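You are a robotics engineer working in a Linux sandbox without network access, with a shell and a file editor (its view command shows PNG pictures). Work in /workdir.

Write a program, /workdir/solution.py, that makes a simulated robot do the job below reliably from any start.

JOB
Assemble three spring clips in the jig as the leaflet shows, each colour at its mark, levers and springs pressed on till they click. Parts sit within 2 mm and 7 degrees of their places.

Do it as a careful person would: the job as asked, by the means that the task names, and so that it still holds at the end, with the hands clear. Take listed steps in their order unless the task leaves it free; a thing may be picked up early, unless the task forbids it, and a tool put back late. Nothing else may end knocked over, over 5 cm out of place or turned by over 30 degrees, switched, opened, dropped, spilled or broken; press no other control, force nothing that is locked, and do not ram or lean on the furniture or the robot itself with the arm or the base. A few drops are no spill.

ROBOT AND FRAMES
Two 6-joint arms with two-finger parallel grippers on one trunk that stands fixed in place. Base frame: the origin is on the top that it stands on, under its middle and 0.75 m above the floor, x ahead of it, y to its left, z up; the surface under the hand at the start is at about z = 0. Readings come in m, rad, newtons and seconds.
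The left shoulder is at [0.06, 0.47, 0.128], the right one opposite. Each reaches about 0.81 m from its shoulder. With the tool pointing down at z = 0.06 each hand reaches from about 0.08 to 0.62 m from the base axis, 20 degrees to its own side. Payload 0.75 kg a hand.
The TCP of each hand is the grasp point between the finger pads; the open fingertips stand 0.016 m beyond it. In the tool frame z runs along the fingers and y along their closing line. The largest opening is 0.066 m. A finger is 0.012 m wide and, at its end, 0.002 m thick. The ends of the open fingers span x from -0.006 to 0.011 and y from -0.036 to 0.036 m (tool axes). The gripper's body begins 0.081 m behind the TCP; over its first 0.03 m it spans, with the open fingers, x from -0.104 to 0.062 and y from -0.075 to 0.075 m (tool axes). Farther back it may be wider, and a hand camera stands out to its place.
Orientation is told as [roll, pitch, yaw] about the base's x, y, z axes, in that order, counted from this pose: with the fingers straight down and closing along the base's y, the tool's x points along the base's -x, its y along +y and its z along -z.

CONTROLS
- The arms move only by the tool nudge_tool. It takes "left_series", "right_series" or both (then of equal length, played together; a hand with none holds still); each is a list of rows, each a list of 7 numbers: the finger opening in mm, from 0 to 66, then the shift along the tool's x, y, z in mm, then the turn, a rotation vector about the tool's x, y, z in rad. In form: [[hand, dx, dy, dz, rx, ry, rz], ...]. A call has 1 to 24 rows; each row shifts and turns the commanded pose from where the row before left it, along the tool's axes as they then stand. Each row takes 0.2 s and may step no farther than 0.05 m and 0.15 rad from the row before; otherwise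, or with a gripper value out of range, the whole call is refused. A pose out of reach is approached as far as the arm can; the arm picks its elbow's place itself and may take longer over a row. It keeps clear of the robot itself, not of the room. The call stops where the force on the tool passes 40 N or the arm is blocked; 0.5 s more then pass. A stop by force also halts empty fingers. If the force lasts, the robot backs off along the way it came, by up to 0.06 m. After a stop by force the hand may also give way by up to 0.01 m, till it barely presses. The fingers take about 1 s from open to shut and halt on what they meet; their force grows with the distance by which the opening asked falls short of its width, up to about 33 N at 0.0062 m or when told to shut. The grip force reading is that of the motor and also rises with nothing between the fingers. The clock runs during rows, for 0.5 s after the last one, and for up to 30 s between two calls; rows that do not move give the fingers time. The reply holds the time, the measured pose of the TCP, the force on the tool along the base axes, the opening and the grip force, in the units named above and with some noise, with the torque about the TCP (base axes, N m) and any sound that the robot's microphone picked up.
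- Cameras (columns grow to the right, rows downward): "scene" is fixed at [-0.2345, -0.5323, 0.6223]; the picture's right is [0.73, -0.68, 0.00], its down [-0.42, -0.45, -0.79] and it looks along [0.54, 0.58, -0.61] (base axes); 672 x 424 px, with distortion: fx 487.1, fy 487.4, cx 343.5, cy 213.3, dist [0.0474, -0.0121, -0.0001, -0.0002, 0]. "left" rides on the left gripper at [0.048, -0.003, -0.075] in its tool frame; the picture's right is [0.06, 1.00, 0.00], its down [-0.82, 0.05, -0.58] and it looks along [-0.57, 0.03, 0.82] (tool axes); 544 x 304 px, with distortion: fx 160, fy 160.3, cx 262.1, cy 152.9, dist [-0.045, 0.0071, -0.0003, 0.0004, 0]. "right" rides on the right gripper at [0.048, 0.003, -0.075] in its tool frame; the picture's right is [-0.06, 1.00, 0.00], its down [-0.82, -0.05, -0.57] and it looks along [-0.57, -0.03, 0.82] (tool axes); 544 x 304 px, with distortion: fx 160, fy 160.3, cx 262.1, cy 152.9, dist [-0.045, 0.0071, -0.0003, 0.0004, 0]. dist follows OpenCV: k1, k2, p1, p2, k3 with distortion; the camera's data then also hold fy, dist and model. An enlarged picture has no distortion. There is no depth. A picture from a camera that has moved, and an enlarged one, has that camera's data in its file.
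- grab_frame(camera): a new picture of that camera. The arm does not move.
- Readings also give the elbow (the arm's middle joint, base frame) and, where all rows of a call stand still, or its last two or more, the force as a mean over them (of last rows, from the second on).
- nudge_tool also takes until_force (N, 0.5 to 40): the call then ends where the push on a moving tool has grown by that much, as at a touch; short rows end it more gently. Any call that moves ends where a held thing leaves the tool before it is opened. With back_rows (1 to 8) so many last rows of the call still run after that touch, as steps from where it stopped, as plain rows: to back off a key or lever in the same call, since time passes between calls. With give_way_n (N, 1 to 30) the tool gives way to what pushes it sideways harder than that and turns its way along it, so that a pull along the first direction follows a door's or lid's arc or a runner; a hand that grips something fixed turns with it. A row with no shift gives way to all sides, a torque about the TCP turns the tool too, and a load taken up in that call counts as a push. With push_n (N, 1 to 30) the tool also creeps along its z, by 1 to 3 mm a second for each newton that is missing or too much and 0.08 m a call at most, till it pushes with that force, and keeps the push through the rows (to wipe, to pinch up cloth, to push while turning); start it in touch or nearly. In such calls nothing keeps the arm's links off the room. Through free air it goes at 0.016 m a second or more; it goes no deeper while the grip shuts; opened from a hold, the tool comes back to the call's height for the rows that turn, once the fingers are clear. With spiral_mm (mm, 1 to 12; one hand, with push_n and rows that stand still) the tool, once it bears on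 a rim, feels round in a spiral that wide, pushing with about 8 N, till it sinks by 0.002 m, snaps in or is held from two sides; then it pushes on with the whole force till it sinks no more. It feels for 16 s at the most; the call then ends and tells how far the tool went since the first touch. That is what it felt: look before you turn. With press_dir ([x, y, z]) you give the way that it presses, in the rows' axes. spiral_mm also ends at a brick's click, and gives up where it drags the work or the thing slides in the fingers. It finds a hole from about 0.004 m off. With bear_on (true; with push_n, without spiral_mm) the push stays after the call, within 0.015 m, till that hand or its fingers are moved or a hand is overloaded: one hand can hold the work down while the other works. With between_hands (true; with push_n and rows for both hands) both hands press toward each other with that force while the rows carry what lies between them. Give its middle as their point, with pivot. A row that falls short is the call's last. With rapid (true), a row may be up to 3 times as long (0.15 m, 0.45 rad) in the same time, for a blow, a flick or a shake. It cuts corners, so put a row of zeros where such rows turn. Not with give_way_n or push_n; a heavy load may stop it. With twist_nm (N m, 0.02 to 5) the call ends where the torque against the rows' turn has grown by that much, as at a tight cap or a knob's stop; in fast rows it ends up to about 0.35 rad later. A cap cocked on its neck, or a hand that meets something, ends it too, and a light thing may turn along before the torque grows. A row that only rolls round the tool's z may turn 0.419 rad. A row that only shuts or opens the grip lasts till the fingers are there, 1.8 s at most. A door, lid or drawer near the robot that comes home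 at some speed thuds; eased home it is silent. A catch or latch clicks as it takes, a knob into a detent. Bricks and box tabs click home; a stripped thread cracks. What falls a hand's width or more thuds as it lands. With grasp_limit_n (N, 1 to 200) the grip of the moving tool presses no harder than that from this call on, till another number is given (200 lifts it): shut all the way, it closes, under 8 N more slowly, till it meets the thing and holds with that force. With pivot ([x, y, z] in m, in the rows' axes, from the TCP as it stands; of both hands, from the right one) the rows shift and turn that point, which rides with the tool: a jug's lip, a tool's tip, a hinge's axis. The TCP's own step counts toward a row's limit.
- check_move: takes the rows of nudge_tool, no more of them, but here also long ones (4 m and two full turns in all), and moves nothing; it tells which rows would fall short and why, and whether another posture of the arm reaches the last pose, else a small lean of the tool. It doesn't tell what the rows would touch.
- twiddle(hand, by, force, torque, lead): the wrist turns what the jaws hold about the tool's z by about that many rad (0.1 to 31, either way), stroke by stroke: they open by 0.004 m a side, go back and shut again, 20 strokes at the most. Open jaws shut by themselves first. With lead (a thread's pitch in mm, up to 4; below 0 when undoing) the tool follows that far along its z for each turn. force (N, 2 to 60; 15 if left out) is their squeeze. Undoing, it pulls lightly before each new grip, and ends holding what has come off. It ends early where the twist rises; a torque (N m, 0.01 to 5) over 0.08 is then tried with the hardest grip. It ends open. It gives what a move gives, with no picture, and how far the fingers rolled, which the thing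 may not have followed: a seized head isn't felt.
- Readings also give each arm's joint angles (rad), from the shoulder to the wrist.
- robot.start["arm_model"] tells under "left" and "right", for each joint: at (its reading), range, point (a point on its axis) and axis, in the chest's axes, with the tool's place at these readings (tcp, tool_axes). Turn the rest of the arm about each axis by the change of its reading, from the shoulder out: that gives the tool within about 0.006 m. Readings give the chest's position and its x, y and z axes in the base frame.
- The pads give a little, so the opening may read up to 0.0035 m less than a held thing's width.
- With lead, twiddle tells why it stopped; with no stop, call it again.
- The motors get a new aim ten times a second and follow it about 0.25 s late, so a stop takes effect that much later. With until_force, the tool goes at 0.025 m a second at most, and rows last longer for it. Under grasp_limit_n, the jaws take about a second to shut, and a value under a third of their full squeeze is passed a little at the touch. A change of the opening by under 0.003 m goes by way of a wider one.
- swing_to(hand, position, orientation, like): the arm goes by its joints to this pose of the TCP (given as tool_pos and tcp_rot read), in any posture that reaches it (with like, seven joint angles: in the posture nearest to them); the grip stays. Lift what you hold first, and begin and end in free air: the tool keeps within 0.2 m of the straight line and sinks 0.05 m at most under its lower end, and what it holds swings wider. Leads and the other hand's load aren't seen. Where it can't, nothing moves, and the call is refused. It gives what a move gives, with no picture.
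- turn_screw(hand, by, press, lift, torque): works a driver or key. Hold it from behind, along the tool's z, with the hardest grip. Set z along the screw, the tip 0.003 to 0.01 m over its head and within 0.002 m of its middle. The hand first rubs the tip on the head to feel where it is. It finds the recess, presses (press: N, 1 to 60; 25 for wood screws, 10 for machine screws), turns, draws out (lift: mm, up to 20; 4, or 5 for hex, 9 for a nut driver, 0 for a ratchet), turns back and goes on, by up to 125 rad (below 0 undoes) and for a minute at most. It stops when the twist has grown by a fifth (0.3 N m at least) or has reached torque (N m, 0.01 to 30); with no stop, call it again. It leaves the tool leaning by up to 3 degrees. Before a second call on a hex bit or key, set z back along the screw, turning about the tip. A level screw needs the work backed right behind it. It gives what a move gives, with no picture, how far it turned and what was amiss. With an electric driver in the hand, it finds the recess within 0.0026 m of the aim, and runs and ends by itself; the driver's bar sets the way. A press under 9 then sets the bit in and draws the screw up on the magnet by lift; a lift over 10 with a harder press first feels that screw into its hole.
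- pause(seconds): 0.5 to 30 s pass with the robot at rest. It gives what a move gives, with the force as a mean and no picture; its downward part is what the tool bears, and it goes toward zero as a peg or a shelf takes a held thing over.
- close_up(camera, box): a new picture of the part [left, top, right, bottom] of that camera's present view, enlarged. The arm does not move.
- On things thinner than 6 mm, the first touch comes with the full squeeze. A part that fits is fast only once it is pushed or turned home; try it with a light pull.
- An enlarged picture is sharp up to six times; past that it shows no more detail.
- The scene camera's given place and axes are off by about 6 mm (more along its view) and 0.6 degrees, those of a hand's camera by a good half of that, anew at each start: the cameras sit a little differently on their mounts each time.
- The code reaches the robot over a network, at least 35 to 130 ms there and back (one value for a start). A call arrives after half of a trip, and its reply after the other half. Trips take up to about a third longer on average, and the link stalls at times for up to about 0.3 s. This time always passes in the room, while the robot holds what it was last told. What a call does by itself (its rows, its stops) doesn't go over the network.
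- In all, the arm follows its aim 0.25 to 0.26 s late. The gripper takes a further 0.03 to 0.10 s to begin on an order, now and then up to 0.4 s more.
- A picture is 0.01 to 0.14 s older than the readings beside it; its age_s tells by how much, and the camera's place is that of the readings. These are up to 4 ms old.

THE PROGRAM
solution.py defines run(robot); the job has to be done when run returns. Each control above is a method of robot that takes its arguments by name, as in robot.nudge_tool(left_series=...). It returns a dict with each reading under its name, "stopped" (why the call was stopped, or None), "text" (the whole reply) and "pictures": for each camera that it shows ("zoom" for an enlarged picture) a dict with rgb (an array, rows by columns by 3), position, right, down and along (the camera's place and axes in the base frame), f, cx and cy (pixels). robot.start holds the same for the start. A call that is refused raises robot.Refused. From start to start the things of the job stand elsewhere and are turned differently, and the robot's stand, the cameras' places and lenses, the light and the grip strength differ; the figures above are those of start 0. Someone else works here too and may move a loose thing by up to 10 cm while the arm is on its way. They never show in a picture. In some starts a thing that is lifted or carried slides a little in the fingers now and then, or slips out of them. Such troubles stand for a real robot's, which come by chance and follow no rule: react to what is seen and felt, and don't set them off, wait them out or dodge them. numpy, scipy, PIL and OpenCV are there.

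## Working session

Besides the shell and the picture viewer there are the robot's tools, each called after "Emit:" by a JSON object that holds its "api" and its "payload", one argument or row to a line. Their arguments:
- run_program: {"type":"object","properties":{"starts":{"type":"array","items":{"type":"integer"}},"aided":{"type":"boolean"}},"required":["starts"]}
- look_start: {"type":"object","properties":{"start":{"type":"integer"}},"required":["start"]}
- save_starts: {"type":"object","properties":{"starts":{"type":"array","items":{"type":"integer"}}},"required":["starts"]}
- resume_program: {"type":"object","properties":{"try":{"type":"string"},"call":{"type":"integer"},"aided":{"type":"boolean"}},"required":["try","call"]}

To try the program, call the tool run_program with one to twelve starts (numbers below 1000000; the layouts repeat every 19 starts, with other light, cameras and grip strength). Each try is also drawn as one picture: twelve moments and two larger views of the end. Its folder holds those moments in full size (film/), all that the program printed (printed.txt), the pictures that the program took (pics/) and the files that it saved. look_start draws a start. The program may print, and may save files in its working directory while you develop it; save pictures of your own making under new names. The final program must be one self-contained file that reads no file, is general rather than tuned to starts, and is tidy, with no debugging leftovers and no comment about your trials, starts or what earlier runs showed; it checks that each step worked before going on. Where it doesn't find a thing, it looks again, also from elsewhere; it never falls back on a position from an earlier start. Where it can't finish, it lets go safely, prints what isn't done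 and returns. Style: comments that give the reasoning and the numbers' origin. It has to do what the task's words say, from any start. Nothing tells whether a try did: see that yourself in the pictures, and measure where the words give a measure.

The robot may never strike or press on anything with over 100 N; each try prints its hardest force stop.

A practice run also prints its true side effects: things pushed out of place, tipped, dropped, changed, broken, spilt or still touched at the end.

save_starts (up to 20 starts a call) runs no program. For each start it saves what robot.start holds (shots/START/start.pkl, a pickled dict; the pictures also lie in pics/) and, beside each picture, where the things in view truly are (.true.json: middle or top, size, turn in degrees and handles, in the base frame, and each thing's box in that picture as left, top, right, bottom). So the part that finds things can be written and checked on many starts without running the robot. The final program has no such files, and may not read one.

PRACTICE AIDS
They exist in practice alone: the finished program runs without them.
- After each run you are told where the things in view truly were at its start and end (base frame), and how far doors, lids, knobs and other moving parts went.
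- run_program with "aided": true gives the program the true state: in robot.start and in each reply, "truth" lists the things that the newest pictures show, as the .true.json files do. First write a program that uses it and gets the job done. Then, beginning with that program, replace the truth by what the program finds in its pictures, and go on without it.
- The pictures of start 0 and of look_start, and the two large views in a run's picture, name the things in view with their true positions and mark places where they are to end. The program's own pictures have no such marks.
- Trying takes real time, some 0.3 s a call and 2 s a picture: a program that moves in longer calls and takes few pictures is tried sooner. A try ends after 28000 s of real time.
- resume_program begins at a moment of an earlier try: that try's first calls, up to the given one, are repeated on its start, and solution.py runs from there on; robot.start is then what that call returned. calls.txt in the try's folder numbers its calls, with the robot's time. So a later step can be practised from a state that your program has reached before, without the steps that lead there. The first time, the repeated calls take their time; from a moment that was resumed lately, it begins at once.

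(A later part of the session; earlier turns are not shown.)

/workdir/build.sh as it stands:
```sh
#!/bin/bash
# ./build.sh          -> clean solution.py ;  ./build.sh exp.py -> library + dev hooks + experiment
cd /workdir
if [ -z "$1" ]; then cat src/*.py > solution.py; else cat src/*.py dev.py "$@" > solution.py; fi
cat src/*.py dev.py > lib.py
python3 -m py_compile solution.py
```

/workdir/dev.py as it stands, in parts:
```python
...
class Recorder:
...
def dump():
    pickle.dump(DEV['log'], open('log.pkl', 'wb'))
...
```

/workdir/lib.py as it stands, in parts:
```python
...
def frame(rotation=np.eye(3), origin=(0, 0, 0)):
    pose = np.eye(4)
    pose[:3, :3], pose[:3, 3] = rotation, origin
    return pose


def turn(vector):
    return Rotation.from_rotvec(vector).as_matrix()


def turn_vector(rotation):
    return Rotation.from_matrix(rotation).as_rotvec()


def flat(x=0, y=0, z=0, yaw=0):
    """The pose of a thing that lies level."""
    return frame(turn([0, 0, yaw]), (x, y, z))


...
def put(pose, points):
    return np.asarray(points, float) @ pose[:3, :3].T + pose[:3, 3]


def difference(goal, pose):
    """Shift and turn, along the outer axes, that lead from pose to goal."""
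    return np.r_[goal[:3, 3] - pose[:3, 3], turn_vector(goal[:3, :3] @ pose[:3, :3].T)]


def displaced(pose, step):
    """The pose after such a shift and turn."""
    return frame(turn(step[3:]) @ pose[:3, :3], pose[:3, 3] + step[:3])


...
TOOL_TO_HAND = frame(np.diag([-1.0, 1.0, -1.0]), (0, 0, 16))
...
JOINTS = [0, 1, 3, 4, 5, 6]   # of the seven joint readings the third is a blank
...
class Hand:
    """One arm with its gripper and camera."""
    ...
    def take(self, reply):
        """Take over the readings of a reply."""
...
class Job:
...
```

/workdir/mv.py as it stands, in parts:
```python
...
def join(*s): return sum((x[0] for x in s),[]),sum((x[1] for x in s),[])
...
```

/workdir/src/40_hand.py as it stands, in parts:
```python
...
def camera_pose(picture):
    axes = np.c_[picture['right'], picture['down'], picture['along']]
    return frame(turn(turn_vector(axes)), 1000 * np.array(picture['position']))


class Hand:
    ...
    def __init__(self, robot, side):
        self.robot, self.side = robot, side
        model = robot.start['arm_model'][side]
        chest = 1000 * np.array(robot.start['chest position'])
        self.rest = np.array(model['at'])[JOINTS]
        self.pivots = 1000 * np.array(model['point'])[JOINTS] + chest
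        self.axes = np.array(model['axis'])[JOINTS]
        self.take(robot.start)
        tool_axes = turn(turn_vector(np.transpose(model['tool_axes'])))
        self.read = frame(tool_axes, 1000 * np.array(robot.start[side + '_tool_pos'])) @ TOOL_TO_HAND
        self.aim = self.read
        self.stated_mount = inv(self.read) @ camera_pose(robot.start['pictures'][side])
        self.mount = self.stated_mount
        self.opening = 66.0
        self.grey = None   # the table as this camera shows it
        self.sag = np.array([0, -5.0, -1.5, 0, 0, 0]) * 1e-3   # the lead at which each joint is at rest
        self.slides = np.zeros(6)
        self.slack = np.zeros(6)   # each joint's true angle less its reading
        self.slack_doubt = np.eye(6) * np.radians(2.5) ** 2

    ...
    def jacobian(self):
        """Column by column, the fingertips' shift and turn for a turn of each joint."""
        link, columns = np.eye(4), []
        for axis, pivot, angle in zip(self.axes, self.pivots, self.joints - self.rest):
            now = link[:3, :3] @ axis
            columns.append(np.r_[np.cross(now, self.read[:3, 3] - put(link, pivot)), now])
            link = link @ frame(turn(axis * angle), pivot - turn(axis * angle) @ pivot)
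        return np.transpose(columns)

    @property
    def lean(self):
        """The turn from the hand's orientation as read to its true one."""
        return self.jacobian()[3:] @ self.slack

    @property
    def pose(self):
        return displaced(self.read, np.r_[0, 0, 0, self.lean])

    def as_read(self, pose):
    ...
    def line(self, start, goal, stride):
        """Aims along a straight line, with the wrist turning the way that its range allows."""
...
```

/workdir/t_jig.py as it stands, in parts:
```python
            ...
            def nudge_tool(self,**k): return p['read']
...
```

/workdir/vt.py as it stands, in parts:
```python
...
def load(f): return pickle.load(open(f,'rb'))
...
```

```bash
cd /workdir && cat > an7.py <<'E'
from lib import *
import sys
f=lambda v:' '.join('%5.1f'%x for x in v)
for run in sys.argv[1:]:
    out=pickle.load(open(f'runs/{run}/sag.pkl','rb'))
    for side in('left','right'):
        print(run,side)
        for i in range(8):
            E=[o for o in out if o[0]==side and o[1][0]==i]
            lag=np.array([np.linalg.solve(o[5],difference(o[3],o[4]))*1e3 for o in E])
            p,m=lag[[0,2]].mean(0),lag[[1,3]].mean(0)
            print(i,'mid',f((p+m)/2),'|D',f((m-p)/2),'|98s',f(lag[-1]),'|w',f(difference(E[-1][3],E[-1][4])*[1,1,1,1e3,1e3,1e3]))
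            if i==1 and run==sys.argv[1]:
                for o,l in zip(E,lag): print('      ',o[1],o[2],f(l))
E
python3 an7.py 015_start5 015_start18
```

```text
015_start5 left
0 mid   0.6  -5.6  -0.0   1.3   0.6  -0.8 |D   0.6  17.4   5.6   5.0   5.1   3.5 |98s  -2.1  -0.7  -0.8   3.8   4.9  -0.9 |w  -0.6   0.6   0.5   0.0   5.0   2.0
1 mid  -0.6  -7.9   2.0   5.7  -1.1  -1.6 |D   2.2  16.5   6.8   1.0   1.7   0.6 |98s   1.3  -2.4   5.9   6.8  -5.2  -1.5 |w  -2.0  -0.1  -0.7  -4.0   5.0  -0.0
       (1, 'probe', 1) 0  -3.0 -24.7  -7.3   3.1  -1.8  -2.2
       (1, 'probe', -1) 0   2.2   6.0   8.7   5.5  -1.5   0.0
       (1, 'probe', 1) 0  -2.6 -24.1  -2.3   6.3  -3.9  -2.2
       (1, 'probe', -1) 0   0.9  11.3   8.8   7.9   2.8  -2.0
       (1, 'creep') 3   0.9   8.1   8.8   8.7  -0.3  -2.5
       (1, 'creep') 8   0.6   7.6   5.7   8.0  -0.2  -2.5
       (1, 'creep') 18   0.9   5.2   4.5   6.8  -1.5  -1.8
       (1, 'creep') 38   0.9   2.4   4.5   7.0  -4.1  -1.9
       (1, 'creep') 68   0.6  -0.5   4.7   7.9  -3.2  -2.6
       (1, 'creep') 98   1.3  -2.4   5.9   6.8  -5.2  -1.5
2 mid  -1.2  -2.3  -0.5   6.0  -0.3  -5.0 |D   1.5  14.5   4.5   2.2   2.6   3.0 |98s  -3.6   0.2   4.3   7.6  -2.2  -3.3 |w  -0.8   0.9  -1.2   0.0   7.0   4.0
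3 mid   0.3  -1.8  -0.6   6.3   1.5  -2.7 |D   1.5  13.6   4.0   1.9   4.4   2.6 |98s  -2.3   1.7   3.2   7.5  -2.6  -3.7 |w  -1.0   0.4  -1.3   0.0   7.0   2.2
4 mid   2.3  -2.7  -0.9  -3.7   0.7   3.3 |D   0.4  17.2   3.0   3.1   4.3   0.9 |98s   1.6   5.8  -4.5  -1.3   3.0   2.4 |w   0.3  -0.6  -0.7   3.7   2.5   0.2
5 mid  -0.1  -5.4   0.3   1.6   0.9  -1.8 |D   0.9  17.5   5.4   2.1   4.1   1.0 |98s  -1.5   6.0  -1.7   2.4   2.7  -1.0 |w  -0.2   0.3  -1.5   3.2   6.5   1.7
6 mid   1.3 -10.2   2.0   2.9  -0.5  -2.1 |D   2.9  18.2   7.3   2.3   3.9   4.5 |98s   1.8  -2.2   3.0   2.8   0.8   0.7 |w  -1.6   0.2   0.1   0.0   3.0   0.0
7 mid   0.1  -7.8   3.4   1.8  -1.2  -1.8 |D   2.1  18.0   2.9   2.9   4.3   5.2 |98s  -0.7  -1.7   2.8   2.7  -4.1   0.8 |w  -0.2  -0.3  -0.2  -4.0   0.0   2.0
015_start5 right
0 mid   3.5   0.8  -3.7  -2.3   2.6   3.4 |D   1.4  17.0   6.8   1.5   4.1   1.8 |98s   3.1  10.1  -7.7  -2.3  10.4   6.7 |w  -0.4   0.5  -1.4 -11.0   7.0  -3.0
1 mid  -0.1  -1.2  -5.7   7.1   1.9  -4.4 |D   3.4  18.2   4.3   1.3   4.6   1.5 |98s   0.8   6.8  -5.1   7.0   1.1  -4.1 |w  -1.1   1.7  -1.3   0.0   7.0   2.0
       (1, 'probe', 1) 0  -4.5 -20.3  -7.3   6.5  -3.6  -7.2
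       (1, 'probe', -1) 0   4.0  15.7   0.1   7.5   8.1  -0.8
       (1, 'probe', 1) 0  -2.6 -18.6 -12.6   5.0  -1.8  -4.7
       (1, 'probe', -1) 0   2.7  18.2  -3.0   9.4   4.9  -5.0
       (1, 'creep') 3   2.1  16.8  -3.0   8.7   2.9  -5.3
       (1, 'creep') 8   1.6  17.4  -6.8   9.1   5.1  -4.0
       (1, 'creep') 18   2.2  13.9  -5.4   6.9   1.9  -2.6
       (1, 'creep') 38   0.3  11.2  -5.5   7.7   0.6  -4.8
       (1, 'creep') 68   0.2   8.8  -6.1   8.2   2.7  -5.1
       (1, 'creep') 98   0.8   6.8  -5.1   7.0   1.1  -4.1
2 mid  -0.8   4.6  -2.9   6.1   2.8  -5.7 |D  -0.2  15.5   6.5   2.1   5.7  -1.1 |98s  -0.5  15.2  -5.4   5.5   3.6  -5.1 |w  -0.7   0.6  -2.6 -11.0   9.0   2.0
3 mid   1.7   6.0  -4.5   4.6   3.7  -2.9 |D   5.1  12.5  10.5  -0.3   2.0   5.7 |98s   0.5  14.6  -4.8   5.1   1.4  -0.8 |w  -0.8   1.0  -2.6  -9.0   8.0  -1.2
4 mid   3.7   2.7  -2.2  -5.1   0.7   5.0 |D   3.1  15.2   6.9   2.4   4.3   1.0 |98s   4.1  11.3  -0.6  -3.9  -2.8   6.1 |w  -0.3   0.6  -3.5  -7.8   3.6  -0.2
5 mid   0.4   1.8  -2.1  -3.6   1.3   0.2 |D   2.0  15.3   6.1   1.6   5.9   3.6 |98s  -0.1   7.4  -0.4  -2.4   2.7   0.7 |w  -0.3  -0.9  -2.3  -8.1   5.7   0.4
6 mid   1.3  -2.7  -2.4   2.9   1.6  -1.3 |D   2.7  20.3   3.1   1.6   7.4   4.9 |98s   0.1   9.0 -10.0   5.4   6.3  -6.9 |w  -0.2   1.8  -1.0  -2.0   7.0   5.0
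7 mid   3.1  -0.0  -0.5  -1.9   0.3   2.0 |D   1.2  16.7   5.3   1.3   7.3   1.2 |98s   2.7   6.2  -3.2  -1.7   4.9  -1.0 |w  -0.5   0.4  -1.3  -7.0   4.0   4.0
015_start18 left
0 mid   0.1  -5.2  -1.0   2.7  -0.8  -1.0 |D   1.2  17.5   4.9   1.1   6.5   1.7 |98s   1.7   1.6   0.0   0.8  -1.0   1.6 |w  -0.4  -0.7  -0.6   0.0   1.0   0.0
1 mid  -2.0  -8.4   2.1   9.2  -2.4  -6.7 |D   1.4  16.5   6.3   2.3   2.9  -0.4 |98s  -5.0  -2.6   3.0  11.2  -1.4 -11.6 |w  -0.4   0.4   0.2  -5.0   9.0  -2.0
2 mid  -3.2  -2.8  -1.5  12.1   1.2  -8.7 |D   3.6  11.6   6.9   0.5   4.5   2.1 |98s  -1.2   0.2   2.4  12.7  -0.8  -7.4 |w  -2.2  -0.0  -0.7  -2.0  11.0  -0.0
3 mid  -2.2  -0.1  -3.1   9.7   2.8  -6.6 |D   1.9  13.1   8.3   2.1   1.9   3.2 |98s  -2.1   4.5  -0.8   9.0   1.2  -6.3 |w  -1.1  -0.2  -1.0   2.0   9.0   0.2
4 mid  -0.0  -1.5  -1.7  -2.1   2.6   1.7 |D   1.0  15.4   6.5   2.2   3.2   1.9 |98s  -1.0   4.7  -0.9  -1.0   1.5   1.7 |w   0.1   0.6  -1.3   4.2   3.3   2.2
5 mid   0.5  -5.1   0.5   0.7   0.8  -1.8 |D   2.5  16.9   4.3   1.8   4.9   4.2 |98s   2.8   4.8  -2.5   0.5   2.2   4.3 |w  -0.6  -0.9  -0.9   2.7   3.6   1.7
6 mid  -1.0 -10.6   2.5   6.8  -1.4  -6.1 |D   1.4  17.8   7.1   2.4   4.4  -0.2 |98s  -1.8  -9.6  11.7   7.7  -8.3  -7.6 |w  -1.4   0.9   0.8  -9.0   3.0  -3.0
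7 mid  -0.2  -3.5  -2.8   2.6   1.7  -4.2 |D   2.5  19.0   5.1   2.5   5.0   1.7 |98s   1.0   3.6  -2.4   2.3   0.8  -1.4 |w  -0.2  -1.0  -0.6  -0.0   3.0  -2.0
015_start18 right
0 mid   1.5   2.0  -4.4  -5.3   0.9   2.6 |D   0.8  17.1   6.6   1.6   4.9   2.6 |98s   1.3  11.2  -6.2  -1.8   2.9   5.7 |w   0.8   1.1  -2.2  -7.0   4.0  -4.0
1 mid  -1.2   1.3  -2.2   0.2   1.7  -2.4 |D   2.9  17.4   6.4   1.3   4.0   5.6 |98s  -2.2   6.8  -1.4   2.8   1.2   0.7 |w   0.2  -0.3  -2.3  -5.0   5.0  -4.0
2 mid  -2.5   8.9  -3.6   2.7   2.7  -4.9 |D   3.2  14.4   6.5  -0.3   3.7   3.2 |98s  -0.4  12.7  -4.5  -0.3   4.4  -2.2 |w   0.1  -0.1  -2.2 -12.0   4.0   2.0
3 mid  -2.1   8.4  -4.1   4.2   2.1  -2.3 |D   2.6  15.2   6.4  -0.1   3.1   2.4 |98s  -3.6  14.8  -2.0   4.1  -2.0  -4.4 |w   0.3   0.3  -3.4  -9.0   7.0  -1.2
4 mid   1.1   6.4  -4.8  -9.4   1.9   6.4 |D   2.3  15.5   6.9   0.3   3.4   0.2 |98s   0.2  10.7  -2.5  -8.7  -1.3   2.5 |w   1.5  -0.8  -2.8 -10.3  -0.2   1.8
5 mid   1.8   6.6  -7.8  -8.9   2.2   5.0 |D   2.9  16.4   6.7   0.4   3.5   3.0 |98s   2.4  12.6  -5.7  -9.7   2.0   6.5 |w   1.4  -0.2  -2.6 -12.3   0.9   0.3
6 mid  -0.7  -0.1  -2.3  -0.9   0.2  -3.9 |D   2.9  19.6   5.9  -0.3   3.5   1.7 |98s  -1.2   7.7  -2.2   0.2  -1.8  -5.3 |w   0.8   0.4  -2.6  -3.0   2.0   4.0
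7 mid   1.8   2.9  -3.8  -5.0   1.0   1.9 |D   1.0  17.4   7.5   2.3   4.9   2.7 |98s   0.9  10.6  -1.5  -6.6   1.2  -2.8 |w   1.1  -0.4  -3.4 -12.0   2.0   5.0
```

```bash
cd /workdir && cat > an8.py <<'E'
from lib import *
import sys
f=lambda v:' '.join('%5.1f'%x for x in v)
def skew(v): return np.cross(np.eye(3),v)
for run in sys.argv[1:]:
    out=pickle.load(open(f'runs/{run}/sag.pkl','rb')); st=pickle.load(open(f'runs/{run}/log.pkl','rb'))[0][2]
    for side in('left','right'):
        p0=np.array(st[side+'_tool_pos'])*1e3
        print(run,side,st[side+'_tool_pos'],st[side+'_tcp_rot'])
        A=[];b=[]
        for i in range(8):
            E=[o for o in out if o[0]==side and o[1][0]==i]
            lag=np.array([np.linalg.solve(o[5],difference(o[3],o[4]))*1e3 for o in E])
            M=np.eye(6); M[:3,3:]=-skew(E[0][3][:3,3]-p0); M[:,3:]*=1e-3
            A.append(np.linalg.solve(E[0][5],M)*1e3); b.append(lag[:4].mean(0))
        A=np.vstack(A); b=np.concatenate(b); x=np.linalg.lstsq(A,b,rcond=None)[0]; r=(b-A@x).reshape(-1,6)
        print('  offset',f(x),' resid rms',f(r.std(0)),'| raw',f(b.reshape(-1,6).std(0)))
        print('  shoulder resid',f(r[:,1]),' elbow',f(r[:,2]))
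E
python3 an8.py 015_start5 015_start18; python3 - <<'E'
import pickle
for s in range(8):
    st=pickle.load(open(f'/workdir/shots/{s}/start.pkl','rb')); print(s,[st[k] for k in('left_tool_pos','left_tcp_rot','right_tool_pos','right_tcp_rot')])
E
```

```text
015_start5 left [0.2936, 0.1983, 0.2673] [0.007, 0.005, 0.0]
  offset  -0.6   0.5   1.0  -3.2   0.8  -0.9  resid rms   1.4   3.0   1.3   3.5   0.8   2.7 | raw   1.0   2.8   1.5   3.1   0.9   2.2
  shoulder resid  -1.7  -3.3   2.5   3.1   1.1  -1.6  -5.8  -3.9  elbow  -1.4   0.4  -1.3  -1.4  -2.4  -1.2   0.1   2.0
015_start5 right [0.3424, -0.0903, 0.2485] [-0.012, 0.008, 0.002]
  offset  -0.3   0.9  -0.8  -2.0   2.6   1.3  resid rms   1.4   3.0   1.5   3.8   1.0   2.9 | raw   1.6   2.7   1.5   4.4   1.1   3.6
  shoulder resid  -2.6  -4.0   2.3   3.7   0.1  -0.8  -5.6  -3.4  elbow  -1.1  -3.3  -0.6  -2.2  -0.4  -0.3  -0.0   2.0
015_start18 left [0.353, 0.224, 0.2177] [0.005, 0.005, 0.0]
  offset  -0.3   0.3   0.4  -3.0   3.7  -1.1  resid rms   1.7   3.5   1.7   4.7   1.5   3.6 | raw   1.2   3.3   2.0   4.6   1.8   3.3
  shoulder resid  -3.2  -4.7   1.6   4.3   0.4  -3.1  -7.6  -1.6  elbow  -1.2   1.2  -1.7  -3.2  -2.4  -0.1   1.3  -3.0
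015_start18 right [0.2895, -0.0147, 0.2157] [-0.012, 0.007, 0.002]
  offset   0.6   0.7  -2.1  -5.7   0.6   0.8  resid rms   0.7   3.5   1.6   3.7   0.8   2.8 | raw   1.7   3.2   1.6   4.8   0.8   4.0
  shoulder resid  -4.3  -4.6   3.4   2.8   1.0   1.1  -6.1  -3.4  elbow  -0.4   0.5  -1.4  -1.9  -1.2  -4.2   1.1   0.2
0 [[0.3529, 0.2254, 0.2175], [0.008, 0.009, 0.001], [0.3362, -0.1116, 0.2161], [-0.012, 0.005, 0.002]]
1 [[0.3318, 0.1245, 0.2174], [0.009, 0.007, -0.002], [0.3375, -0.106, 0.2168], [-0.009, 0.01, 0.002]]
2 [[0.3118, 0.1686, 0.2874], [0.008, 0.007, 0.0], [0.3422, -0.0899, 0.216], [-0.01, 0.007, 0.002]]
3 [[0.4259, 0.3974, 0.244], [0.005, 0.012, -0.002], [0.2889, -0.0306, 0.261], [-0.012, 0.005, 0.002]]
4 [[0.3309, 0.1273, 0.2176], [0.009, 0.007, 0.0], [0.325, -0.1423, 0.2671], [-0.005, 0.005, 0.002]]
5 [[0.2936, 0.1983, 0.2673], [0.007, 0.005, 0.0], [0.3424, -0.0903, 0.2485], [-0.012, 0.008, 0.002]]
6 [[0.3201, 0.1506, 0.217], [0.009, 0.009, -0.002], [0.331, -0.1261, 0.2578], [-0.009, 0.007, 0.0]]
7 [[0.2978, 0.1932, 0.28], [0.009, 0.007, 0.0], [0.3416, -0.0914, 0.2161], [-0.009, 0.005, 0.002]]
```

```bash
cd /workdir && cat > an8.py <<'E'
from lib import *
import sys
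f=lambda v:' '.join('%5.1f'%x for x in v)
def skew(v): return np.cross(np.eye(3),v)
for run in sys.argv[1:]:
    out=pickle.load(open(f'runs/{run}/sag.pkl','rb')); st=pickle.load(open(f'runs/{run}/log.pkl','rb'))[0][2]
    for side in('left','right'):
        p0=np.array(st[side+'_tool_pos'])*1e3-[0,0,16]
        print(run,side,st[side+'_tool_pos'],st[side+'_tcp_rot'])
        A=[];b=[];G=[]
        for i in range(8):
            E=[o for o in out if o[0]==side and o[1][0]==i]
            lag=np.array([np.linalg.solve(o[5],difference(o[3],o[4]))*1e3 for o in E])
            M=np.eye(6); M[:3,3:]=-skew(E[0][3][:3,3]-p0); M[:,3:]*=1e-3
            Jc=E[0][5]; g=np.zeros((6,2)); g[1,0]=Jc[2,1]/400; g[2,1]=Jc[2,2]/300
            A.append(np.c_[np.linalg.solve(Jc,M)*1e3,g]); b.append(lag[:4].mean(0)); G.append((Jc[2,1],Jc[2,2],E[0][6][1]))
        A=np.vstack(A); b=np.concatenate(b); x=np.linalg.lstsq(A,b,rcond=None)[0]; r=(b-A@x).reshape(-1,6)
        print('  offset',f(x),' resid rms',f(r.std(0)),'| raw',f(b.reshape(-1,6).std(0)))
        print('  shoulder resid',f(r[:,1]),' elbow',f(r[:,2]))
print(np.array(G).T)
E
python3 an8.py 015_start5 015_start18
```

```text
015_start5 left [0.2936, 0.1983, 0.2673] [0.007, 0.005, 0.0]
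  offset   0.1  -0.6  -4.4   9.2   9.2  -0.7  17.8   2.8  resid rms   0.8   1.2   1.4   1.4   0.8   1.6 | raw   1.0   2.8   1.5   3.1   0.9   2.2
  shoulder resid   0.7   0.0   0.8   1.4   1.9  -0.9  -1.5  -1.5  elbow  -0.7   1.1  -0.7  -0.8  -1.9  -0.7   0.7   2.8
015_start5 right [0.3424, -0.0903, 0.2485] [-0.012, 0.008, 0.002]
  offset   0.2   1.5  -8.4 -15.3  11.7   1.0  17.9   4.2  resid rms   1.3   0.9   1.5   1.2   0.9   1.8 | raw   1.6   2.7   1.5   4.4   1.1   3.6
  shoulder resid  -0.2  -0.5   0.6   1.9   1.0   0.0  -1.0  -0.9  elbow  -0.2  -2.7   0.3  -1.3   0.2   0.3   0.3   2.9
015_start18 left [0.353, 0.224, 0.2177] [0.005, 0.005, 0.0]
  offset  -0.5   0.5  -7.9  15.7  16.3  -0.7  22.7   8.5  resid rms   0.6   1.6   1.3   1.1   1.1   1.7 | raw   1.2   3.3   2.0   4.6   1.8   3.3
  shoulder resid  -0.2  -0.3  -0.2   2.5   1.6  -2.0  -2.0   1.5  elbow   0.3   1.8  -0.1  -1.5  -1.4   0.8   1.5  -1.4
015_start18 right [0.2895, -0.0147, 0.2157] [-0.012, 0.007, 0.002]
  offset   0.6   0.5 -11.0 -20.2  10.4   0.5  17.7   6.4  resid rms   0.5   1.6   1.5   0.7   0.5   1.7 | raw   1.7   3.2   1.6   4.8   0.8   4.0
  shoulder resid  -1.8  -1.1   2.1   1.4   1.9   1.8  -1.6  -1.1  elbow   0.7   1.0  -0.1  -0.7  -0.4  -3.4   1.3   1.3
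[[-357.939 -389.749 -262.109 -261.352 -321.215 -319.412 -417.243 -356.597]
 [-286.445 -264.211 -255.711 -254.954 -257.477 -254.777 -267.945 -285.699]
 [   0.04     0.227   -0.175   -0.175    0.014    0.017    0.314    0.038]]
```

```bash
cd /workdir
python3 - <<'E'
from lib import *
f=lambda v:' '.join('%5.1f'%x for x in v)
log=pickle.load(open('runs/015_start5/log.pkl','rb'))
class R: start=log[0][2]
H=Hand(R(),'left'); T0=H.read
def fk(q):
    link=np.eye(4)
    for axis,pivot,angle in zip(H.axes,H.pivots,q-H.rest): link=link@frame(turn(axis*angle),pivot-turn(axis*angle)@pivot)
    return link@T0
for i in range(12,24):
    n,k,r=log[i]; H.take(r)
    print(i,n[:5],r['left_joint angles'],r['left_tcp_rot'],r['left_tool_pos'],f(difference(H.read,fk(H.joints))*[1,1,1,1e3,1e3,1e3]))
Q=np.array([r['left_joint angles'] for n,k,r in log])[:,JOINTS]
for s in np.linspace(0.3e-3,2.2e-3,1901):
    c=abs(np.exp(2j*np.pi*Q/s).mean(0))
    if c.min()>0.6: print('%.4f'%(s*1e3),c.round(2))
E
```

```text
12 nudge [1.145, 0.202, 0.0, 1.784, -0.002, 1.155, 1.145] [0.002, -0.002, 0.0] [0.2224, 0.1123, 0.0893]  -0.1   0.3   0.1   1.7   0.6   0.0
13 nudge [1.155, 0.232, 0.0, 1.792, -0.003, 1.15, 1.154] [0.032, 0.011, -0.002] [0.2178, 0.1135, 0.0745]  -0.1   0.3  -0.8   1.2   1.1  -0.7
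14 nudge [1.15, 0.202, 0.0, 1.778, -0.007, 1.148, 1.152] [-0.01, -0.01, 0.0] [0.2228, 0.1083, 0.0908]  -0.1  -0.3  -0.1  -0.3   2.1  -0.0
15 nudge [1.155, 0.232, 0.0, 1.789, -0.005, 1.15, 1.154] [0.03, 0.007, -0.003] [0.219, 0.1126, 0.076]   0.4   0.1  -0.1   1.2  -0.0  -0.8
16 nudge [1.15, 0.197, 0.0, 1.775, -0.007, 1.147, 1.152] [-0.018, -0.016, 0.0] [0.2232, 0.1073, 0.093]  -0.2  -0.1  -0.7  -0.1  -0.2  -0.1
17 pause [1.152, 0.201, 0.0, 1.777, -0.007, 1.147, 1.154] [-0.012, -0.014, 0.0] [0.223, 0.108, 0.0917]   0.6   0.3   0.1   0.5  -0.7  -0.0
18 pause [1.152, 0.202, 0.0, 1.778, -0.007, 1.148, 1.154] [-0.009, -0.012, 0.0] [0.2224, 0.1088, 0.0906]   0.2   0.6  -0.3   0.7   0.1  -0.0
19 pause [1.152, 0.204, 0.0, 1.78, -0.007, 1.148, 1.154] [-0.005, -0.009, 0.0] [0.222, 0.1094, 0.0893]   0.1   0.5  -0.2   1.1   1.5   0.0
20 pause [1.152, 0.206, 0.0, 1.782, -0.007, 1.15, 1.154] [0.0, -0.007, 0.0] [0.2218, 0.11, 0.0882]   0.4   0.1  -0.0   0.6   1.0   0.1
21 pause [1.152, 0.209, 0.0, 1.782, -0.007, 1.15, 1.154] [0.002, -0.007, 0.0] [0.2219, 0.1099, 0.0871]   0.5  -0.1   0.1  -0.2  -0.2   0.1
22 pause [1.152, 0.209, 0.0, 1.782, -0.007, 1.15, 1.154] [0.004, -0.005, 0.0] [0.2219, 0.11, 0.0867]   0.5  -0.0  -0.3   1.8   1.8   0.1
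23 nudge [1.227, -0.162, 0.0, 2.253, -0.009, 1.063, 1.234] [0.012, -0.005, 0.004] [0.1518, 0.2179, 0.0854]   0.1  -0.1   0.5  -2.4  -1.0   0.7
0.5000 [1. 1. 1. 1. 1. 1.]
1.0000 [1. 1. 1. 1. 1. 1.]
```

```bash
cd /workdir && python3 - <<'E'
from lib import *
f=lambda v:' '.join('%5.2f'%x for x in v)
for run in ('015_start5','015_start18'):
  log=pickle.load(open(f'runs/{run}/log.pkl','rb'))
  class R: start=log[0][2]
  if run=='015_start5': print(R.start['arm_model']['left'])
  for side in('left','right'):
    H=Hand(R(),side); T0=H.read; u=np.radians(.1)
    def fk(q):
        link=np.eye(4)
        for axis,pivot,angle in zip(H.axes,H.pivots,q-H.rest): link=link@frame(turn(axis*angle),pivot-turn(axis*angle)@pivot)
        return link@T0
    E=[]
    for n,k,r in log[1:]:
        H.take(r); E.append(difference(H.read,fk(np.round(H.joints/u)*u))*[1,1,1,1e3,1e3,1e3])
    E=np.array(E); print(run,side,'mean',f(E.mean(0)),'std',f(E.std(0)))
    print('    by pose std of means',f(np.array([E[i:i+11].mean(0) for i in range(0,88,11)]).std(0)))
E
```

```text
{'at': [0.86027, 0.01117, 0.0, 1.42698, -0.00035, 1.71252, 0.85992], 'range': [[-3.05433, 3.05433], [-1.81514, 1.22173], [0.0, 0.0], [0.03491, 3.10669], [-3.05433, 3.05433], [-1.8326, 2.19911], [-3.05433, 3.05433]], 'point': [[0.06, 0.47, -0.048], [0.06, 0.47, 0.0], [0.06, 0.47, 0.0], [0.101, 0.4223, 0.2993], [0.2303, 0.272, 0.3258], [0.295, 0.1969, 0.339], [0.2944, 0.1977, 0.2343]], 'axis': [[0.0, 0.0, -1.0], [0.758, 0.6522, 0.0], [0.0, 0.0, 0.0], [0.758, 0.6522, 0.0], [-0.6465, 0.7514, -0.1322], [0.758, 0.6523, 0.0003], [0.0058, -0.0072, 1.0]], 'slides': [False, False, False, False, False, False, False], 'tcp': [0.2939, 0.1983, 0.1393], 'tool_axes': [[-1.0, -0.0005, 0.005], [-0.0004, 1.0, 0.0072], [-0.005, 0.0072, -1.0]]}
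015_start5 left mean  0.18 -0.04  0.04 -0.32 -0.26 -0.06 std  0.27  0.32  0.26  0.99  0.86  0.82
    by pose std of means  0.17  0.21  0.09  0.26  0.40  0.20
015_start5 right mean  0.23 -0.03  0.00  0.00 -0.07 -0.17 std  0.24  0.32  0.25  1.00  0.91  0.84
    by pose std of means  0.11  0.19  0.07  0.12  0.25  0.24
015_start18 left mean  0.07  0.16  0.02  0.22  0.01  0.16 std  0.20  0.22  0.26  0.97  0.91  0.96
    by pose std of means  0.06  0.06  0.09  0.20  0.41  0.37
015_start18 right mean -0.02 -0.07  0.03 -0.10  0.16 -0.01 std  0.30  0.24  0.23  0.96  0.87  0.92
    by pose std of means  0.20  0.11  0.04  0.28  0.22  0.30
```

```bash
cd /workdir
python3 - <<'E'
import re
s=open('src/40_hand.py').read()
old=s[s.index("        self.take(robot.start)\n"):s.index("    @property\n    def lean")]
new='''        self.home = frame(turn(turn_vector(np.transpose(model['tool_axes']))),
                          1000 * np.array(robot.start[side + '_tool_pos'])) @ TOOL_TO_HAND
        self.take(robot.start)
        self.aim = self.read
        self.stated_mount = inv(self.home) @ camera_pose(robot.start['pictures'][side])
        self.mount = self.stated_mount
        self.opening = 66.0
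        self.grey = None   # the table as this camera shows it
        self.sag = np.array([0, -5.0, -1.5, 0, 0, 0]) * 1e-3   # the lead at which each joint is at rest
        self.slides = np.zeros(6)
        self.slack = np.zeros(6)   # each joint's true angle less its reading
        self.slack_doubt = np.eye(6) * np.radians(2.5) ** 2

    def take(self, reply):
        """Take over the readings of a reply."""
        def reading(name):
            return np.array(reply[f'{self.side}_{name}'])

        self.gap = 1000 * float(reading('finger_gap'))
        self.force = reading('wrist_force')
        # Angles come in steps of 0.1 degree, which is coarse beside the joints' friction, but the
        # position is good to 0.1 mm. Least squares over all of them halves the angles' error.
        step = np.radians(0.1)
        joints = np.round(reading('joint angles')[JOINTS] / step) * step
        pose, self.jacobian = self.forward(joints)
        position = 1000 * reading('tool_pos')
        rotation = Rotation.from_euler('xyz', reading('tcp_rot')).as_matrix()
        doubt = np.array([0.12, 0.12, 0.12, 6e-4, 6e-4, 6e-4])
        effect = self.jacobian / doubt[:, None]
        miss = difference(frame(rotation, position - 16 * pose[:3, 2]), pose) / doubt
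        self.joints = joints + np.linalg.solve(effect.T @ effect + np.eye(6) / 5e-4 ** 2, effect.T @ miss)
        self.read = frame(self.forward(self.joints)[0][:3, :3], position) @ flat(z=-16)

    def forward(self, joints):
        """The hand's pose at these angles, and its shift and turn for a turn of each joint."""
        link, axes, pivots = np.eye(4), [], []
        for axis, pivot, angle in zip(self.axes, self.pivots, joints - self.rest):
            axes.append(link[:3, :3] @ axis)
            pivots.append(put(link, pivot))
            link = link @ frame(turn(axis * angle), pivot - turn(axis * angle) @ pivot)
        pose = link @ self.home
        return pose, np.c_[np.cross(axes, pose[:3, 3] - pivots), axes].T

    def swing(self, pose):
        """Go by the joints to a pose as read. After it the robot's aim is known exactly."""
        tool = pose @ flat(z=16)
        self.take(self.robot.swing_to(hand=self.side, position=(tool[:3, 3] / 1000).tolist(),
                                      orientation=Rotation.from_matrix(tool[:3, :3]).as_euler('xyz').tolist()))
        self.aim = pose

'''
s=s.replace(old,new).replace('self.jacobian()','self.jacobian')
open('src/40_hand.py','w').write(s)
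E
sed -i 's/jacobian()/jacobian/g' dev.py
cat > both.py <<'E'
def both(robot,Hs,aimss):
    n=max(map(len,aimss)); kw={}
    for H,aims in zip(Hs,aimss):
        aims=aims+aims[-1:]*(n-len(aims)); rows=[]
        for aim in aims:
            step=TOOL_TO_HAND@inv(H.aim)@aim@inv(TOOL_TO_HAND); rows.append([40.,*difference(step,np.eye(4)).tolist()]); H.aim=aim
        kw[H.side+'_series']=rows
    for i in range(0,n,24):
        r=robot.nudge_tool(**{k:v[i:i+24] for k,v in kw.items()})
    for H in Hs: H.take(r)
E
cat > exp.py <<'E'
def run(robot):
    robot=Recorder(robot); out=[]; rng=np.random.default_rng(int(robot.start['left_tool_pos'][0]*1e4))
    try:
        J=Job(robot); Hs=J.hands
        for H,s in zip(Hs,(1,-1)): H.swing(flat(300,200*s,150))
        for i,(x,y,z,yaw) in enumerate([(230,85,70,0),(150,220,70,0),(300,250,70,-60),(300,250,70,100),(330,105,70,0)]):
            both(robot,Hs,[H.line(H.aim,flat(x,y*s,z,-s*np.radians(yaw)),25) for H,s in zip(Hs,(1,-1))])
            Q=[H.joints for H in Hs]
            for n in range(70):
                pre=[]; aims=[]
                for H,q in zip(Hs,Q):
                    sag=np.zeros(6); sag[1]=20*H.jacobian[2,1]/400; sag[2]=5*H.jacobian[2,2]/300
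                    back=np.clip((q-H.joints)/0.02,-.9,.9)
                    lead=np.where(rng.random(6)<(1+back)/2,1,-1)*(rng.random(6)*[8,22,16,12,12,12]+[0,8,0,0,0,0])*(rng.random(6)<.6)+sag
                    aims.append([displaced(H.read,H.jacobian@lead*1e-3)]*2); pre.append((H.read,H.jacobian,lead,sag,np.linalg.solve(H.jacobian,difference(H.aim,H.read))*1e3))
                both(robot,Hs,aims)
                for H,(r0,Jc,lead,sag,lag0) in zip(Hs,pre): out.append((H.side,i,lead,np.linalg.solve(Jc,difference(H.read,r0))*1e3,sag,lag0,Jc))
    finally: pickle.dump(out,open('step.pkl','wb')); dump()
E
./build.sh both.py exp.py
```

```text
(no output)
```

Emit:
{"api": "run_program", "payload": {
  "starts": [5,18]
}}

```text
start 5: the program ran to its end; ended at 377 s after 358 calls; force stops 0; side effects: none; picture: runs/016_start5/film.png
truly, at the start (base frame, m): large clip base middle [0.321, 0.269, 0.021], turned -27.0 degrees; large clip base middle [0.298, 0.227, 0.021], turned 148.0 degrees; large clip base middle [0.28, 0.181, 0.021], turned -31.0 degrees; red clip lever middle [0.154, -0.196, 0.017], turned -23.0 degrees; large clip spring middle [0.348, 0.043, 0.006], turned -169.0 degrees; yellow clip lever middle [0.125, -0.237, 0.017], turned -17.0 degrees; large clip spring middle [0.347, -0.149, 0.006], turned -64.0 degrees; blue clip lever middle [0.16, -0.148, 0.017], turned 162.0 degrees; large clip spring middle [0.3, -0.177, 0.006], turned -85.0 degrees; ribbed parts board middle [0.3, 0.225, 0.008], turned -119.0 degrees; leaflet middle [0.544, -0.014, 0.133], turned -80.0 degrees; ribbed parts board middle [0.146, -0.194, 0.008], turned -110.0 degrees; brass thumb nut middle [0.245, 0.45, 0.009], turned 90.0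 degrees; brass thumb nut middle [0.18, 0.45, 0.009], turned 90.0 degrees; thick black washer middle [0.41, 0.463, 0.016], turned -90.0 degrees; copper sprue bush middle [0.41, 0.515, 0.019], turned -90.0 degrees
truly, at the end (base frame, m): large clip base middle [0.321, 0.269, 0.021], turned -27.0 degrees; large clip base middle [0.298, 0.227, 0.021], turned 148.0 degrees; large clip base middle [0.28, 0.181, 0.021], turned -31.0 degrees; red clip lever middle [0.154, -0.196, 0.017], turned -23.0 degrees; large clip spring middle [0.348, 0.043, 0.006], turned -169.0 degrees; yellow clip lever middle [0.125, -0.237, 0.017], turned -17.0 degrees; large clip spring middle [0.347, -0.149, 0.006], turned -64.0 degrees; blue clip lever middle [0.16, -0.148, 0.017], turned 162.0 degrees; large clip spring middle [0.3, -0.177, 0.006], turned -85.0 degrees; ribbed parts board middle [0.3, 0.225, 0.008], turned -119.0 degrees; ribbed parts board middle [0.146, -0.194, 0.008], turned -110.0 degrees; leaflet middle [0.544, -0.014, 0.133], turned -80.0 degrees; brass thumb nut middle [0.245, 0.45, 0.009], turned 90.0 degrees; thick black washer middle [0.41, 0.463, 0.016], turned -90.0 degrees; brass thumb nut middle [0.18, 0.45, 0.009], turned 90.0 degrees; copper sprue bush middle [0.41, 0.515, 0.019], turned -90.0 degrees

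start 18: the program ran to its end; ended at 382 s after 358 calls; force stops 0; side effects: none; picture: runs/016_start18/film.png
truly, at the start (base frame, m): large clip base middle [0.321, 0.198, 0.021], turned 10.0 degrees; large clip base middle [0.327, 0.15, 0.021], turned -175.0 degrees; large clip base middle [0.339, 0.103, 0.021], turned 6.0 degrees; red clip lever middle [0.187, -0.271, 0.017], turned -14.0 degrees; large clip spring middle [0.185, 0.315, 0.006], turned 73.0 degrees; yellow clip lever middle [0.165, -0.316, 0.017], turned -8.0 degrees; large clip spring middle [0.386, -0.049, 0.006], turned 135.0 degrees; blue clip lever middle [0.187, -0.222, 0.017], turned 171.0 degrees; large clip spring middle [0.367, -0.099, 0.006], turned -98.0 degrees; ribbed parts board middle [0.329, 0.15, 0.008], turned -82.0 degrees; leaflet middle [0.53, -0.071, 0.133], turned -93.0 degrees; thick black washer middle [0.41, 0.463, 0.016], turned -90.0 degrees; brass thumb nut middle [0.245, 0.45, 0.009], turned 90.0 degrees; ribbed parts board middle [0.179, -0.27, 0.008], turned -101.0 degrees; brass thumb nut middle [0.18, 0.45, 0.009], turned 90.0 degrees; copper sprue bush middle [0.41, 0.515, 0.019], turned -90.0 degrees
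truly, at the end (base frame, m): large clip base middle [0.321, 0.198, 0.021], turned 10.0 degrees; large clip base middle [0.327, 0.15, 0.021], turned -175.0 degrees; large clip base middle [0.339, 0.103, 0.021], turned 6.0 degrees; red clip lever middle [0.187, -0.271, 0.017], turned -14.0 degrees; yellow clip lever middle [0.165, -0.316, 0.017], turned -8.0 degrees; large clip spring middle [0.386, -0.049, 0.006], turned 135.0 degrees; blue clip lever middle [0.187, -0.222, 0.017], turned 171.0 degrees; large clip spring middle [0.367, -0.099, 0.006], turned -98.0 degrees; ribbed parts board middle [0.329, 0.15, 0.008], turned -82.0 degrees; leaflet middle [0.53, -0.071, 0.133], turned -93.0 degrees; ribbed parts board middle [0.179, -0.27, 0.008], turned -101.0 degrees; brass thumb nut middle [0.245, 0.45, 0.009], turned 90.0 degrees; thick black washer middle [0.41, 0.463, 0.016], turned -90.0 degrees; brass thumb nut middle [0.18, 0.45, 0.009], turned 90.0 degrees; copper sprue bush middle [0.41, 0.515, 0.019], turned -90.0 degrees; wooden bush holder middle [0.41, 0.515, 0.009], turned -90.0 degrees
```

```bash
cd /workdir && cat > plot.py <<'E'
import cv2,numpy as np
COL=[(200,0,0),(0,140,0),(0,0,220),(0,150,220),(160,0,160),(0,0,0),(150,150,0)]
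def scatter(series,xr,yr,title='',W=520,H=360,gx=5,gy=5,line=False):
    im=np.full((H,W,3),255,'u1'); P=lambda x,y:(int((x-xr[0])/(xr[1]-xr[0])*W),int(H-(y-yr[0])/(yr[1]-yr[0])*H))
    for x in np.arange(np.ceil(xr[0]/gx)*gx,xr[1],gx):
        cv2.line(im,P(x,yr[0]),P(x,yr[1]),(120,)*3 if abs(x)<1e-9 else(220,)*3); cv2.putText(im,'%g'%x,(P(x,0)[0]+2,H-3),0,.35,(0,0,0))
    for y in np.arange(np.ceil(yr[0]/gy)*gy,yr[1],gy):
        cv2.line(im,P(xr[0],y),P(xr[1],y),(120,)*3 if abs(y)<1e-9 else(220,)*3); cv2.putText(im,'%g'%y,(2,P(0,y)[1]-2),0,.35,(0,0,0))
    for k,(X,Y) in enumerate(series):
        pts=[P(x,y) for x,y in zip(X,Y)]
        for p in pts: cv2.circle(im,p,2,COL[k%7],-1)
        if line: cv2.polylines(im,[np.int32(pts)],False,COL[k%7])
    cv2.putText(im,title,(30,15),0,.5,(0,0,0)); cv2.rectangle(im,(0,0),(W-1,H-1),(0,0,0)); return im
def grid(ims,c,out='v/m.png'):
    ims=ims+[ims[0]*0]*(-len(ims)%c); cv2.imwrite(out,np.vstack([np.hstack(ims[i:i+c]) for i in range(0,len(ims),c)]))
E
python3 - <<'E'
from plot import *; import pickle
D=[[o for o in pickle.load(open(f'runs/016_start{s}/step.pkl','rb')) if o[0]==side] for s in(5,18) for side in('left','right')]
ims=[]
for j,(xr,yr) in enumerate([(9,9),(32,16),(17,14),(13,13),(13,13),(13,13)]):
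    ims.append(scatter([([o[2][j]-o[4][j] for o in d],[o[3][j] for o in d]) for d in D],(-xr,xr),(-yr,yr),'j%d moved vs lead-sag'%j,gx=2 if xr<20 else 5,gy=2))
grid(ims,3)
E
```

```text
(no output)
```

View /workdir/v/m.png

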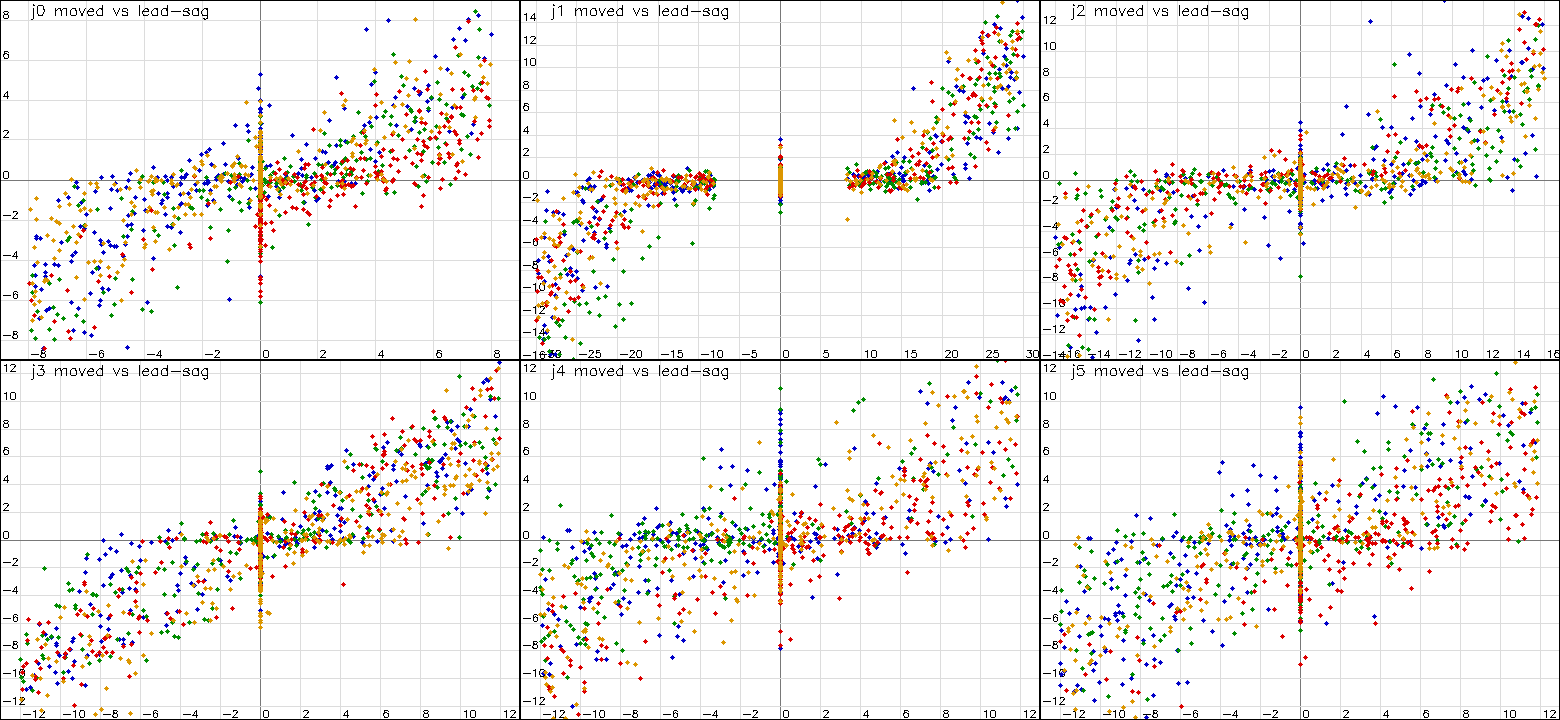

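```bash
cd /workdir && python3 - <<'E'
from plot import *; import pickle
D=[[o for o in pickle.load(open(f'runs/016_start{s}/step.pkl','rb')) if o[0]==side] for s in(5,18) for side in('left','right')]
DR=[1.8,17,5.5,1.7,3.5,2]
ims=[]
for j in range(6):
    S=[]
    for d in D:
        X=[(i,o[2][j]-o[4][j]-o[3][j]-np.sign(o[3][j])*DR[j]) for i,o in enumerate(d) if abs(o[3][j])>(1.5 if j==0 else 2.5)]
        S.append(np.array(X).T)
    ims.append(scatter(S,(0,350),(-10,10),'j%d centre vs trial'%j,gx=70,gy=2))
grid(ims,3)
E
```

```text
(no output)
```

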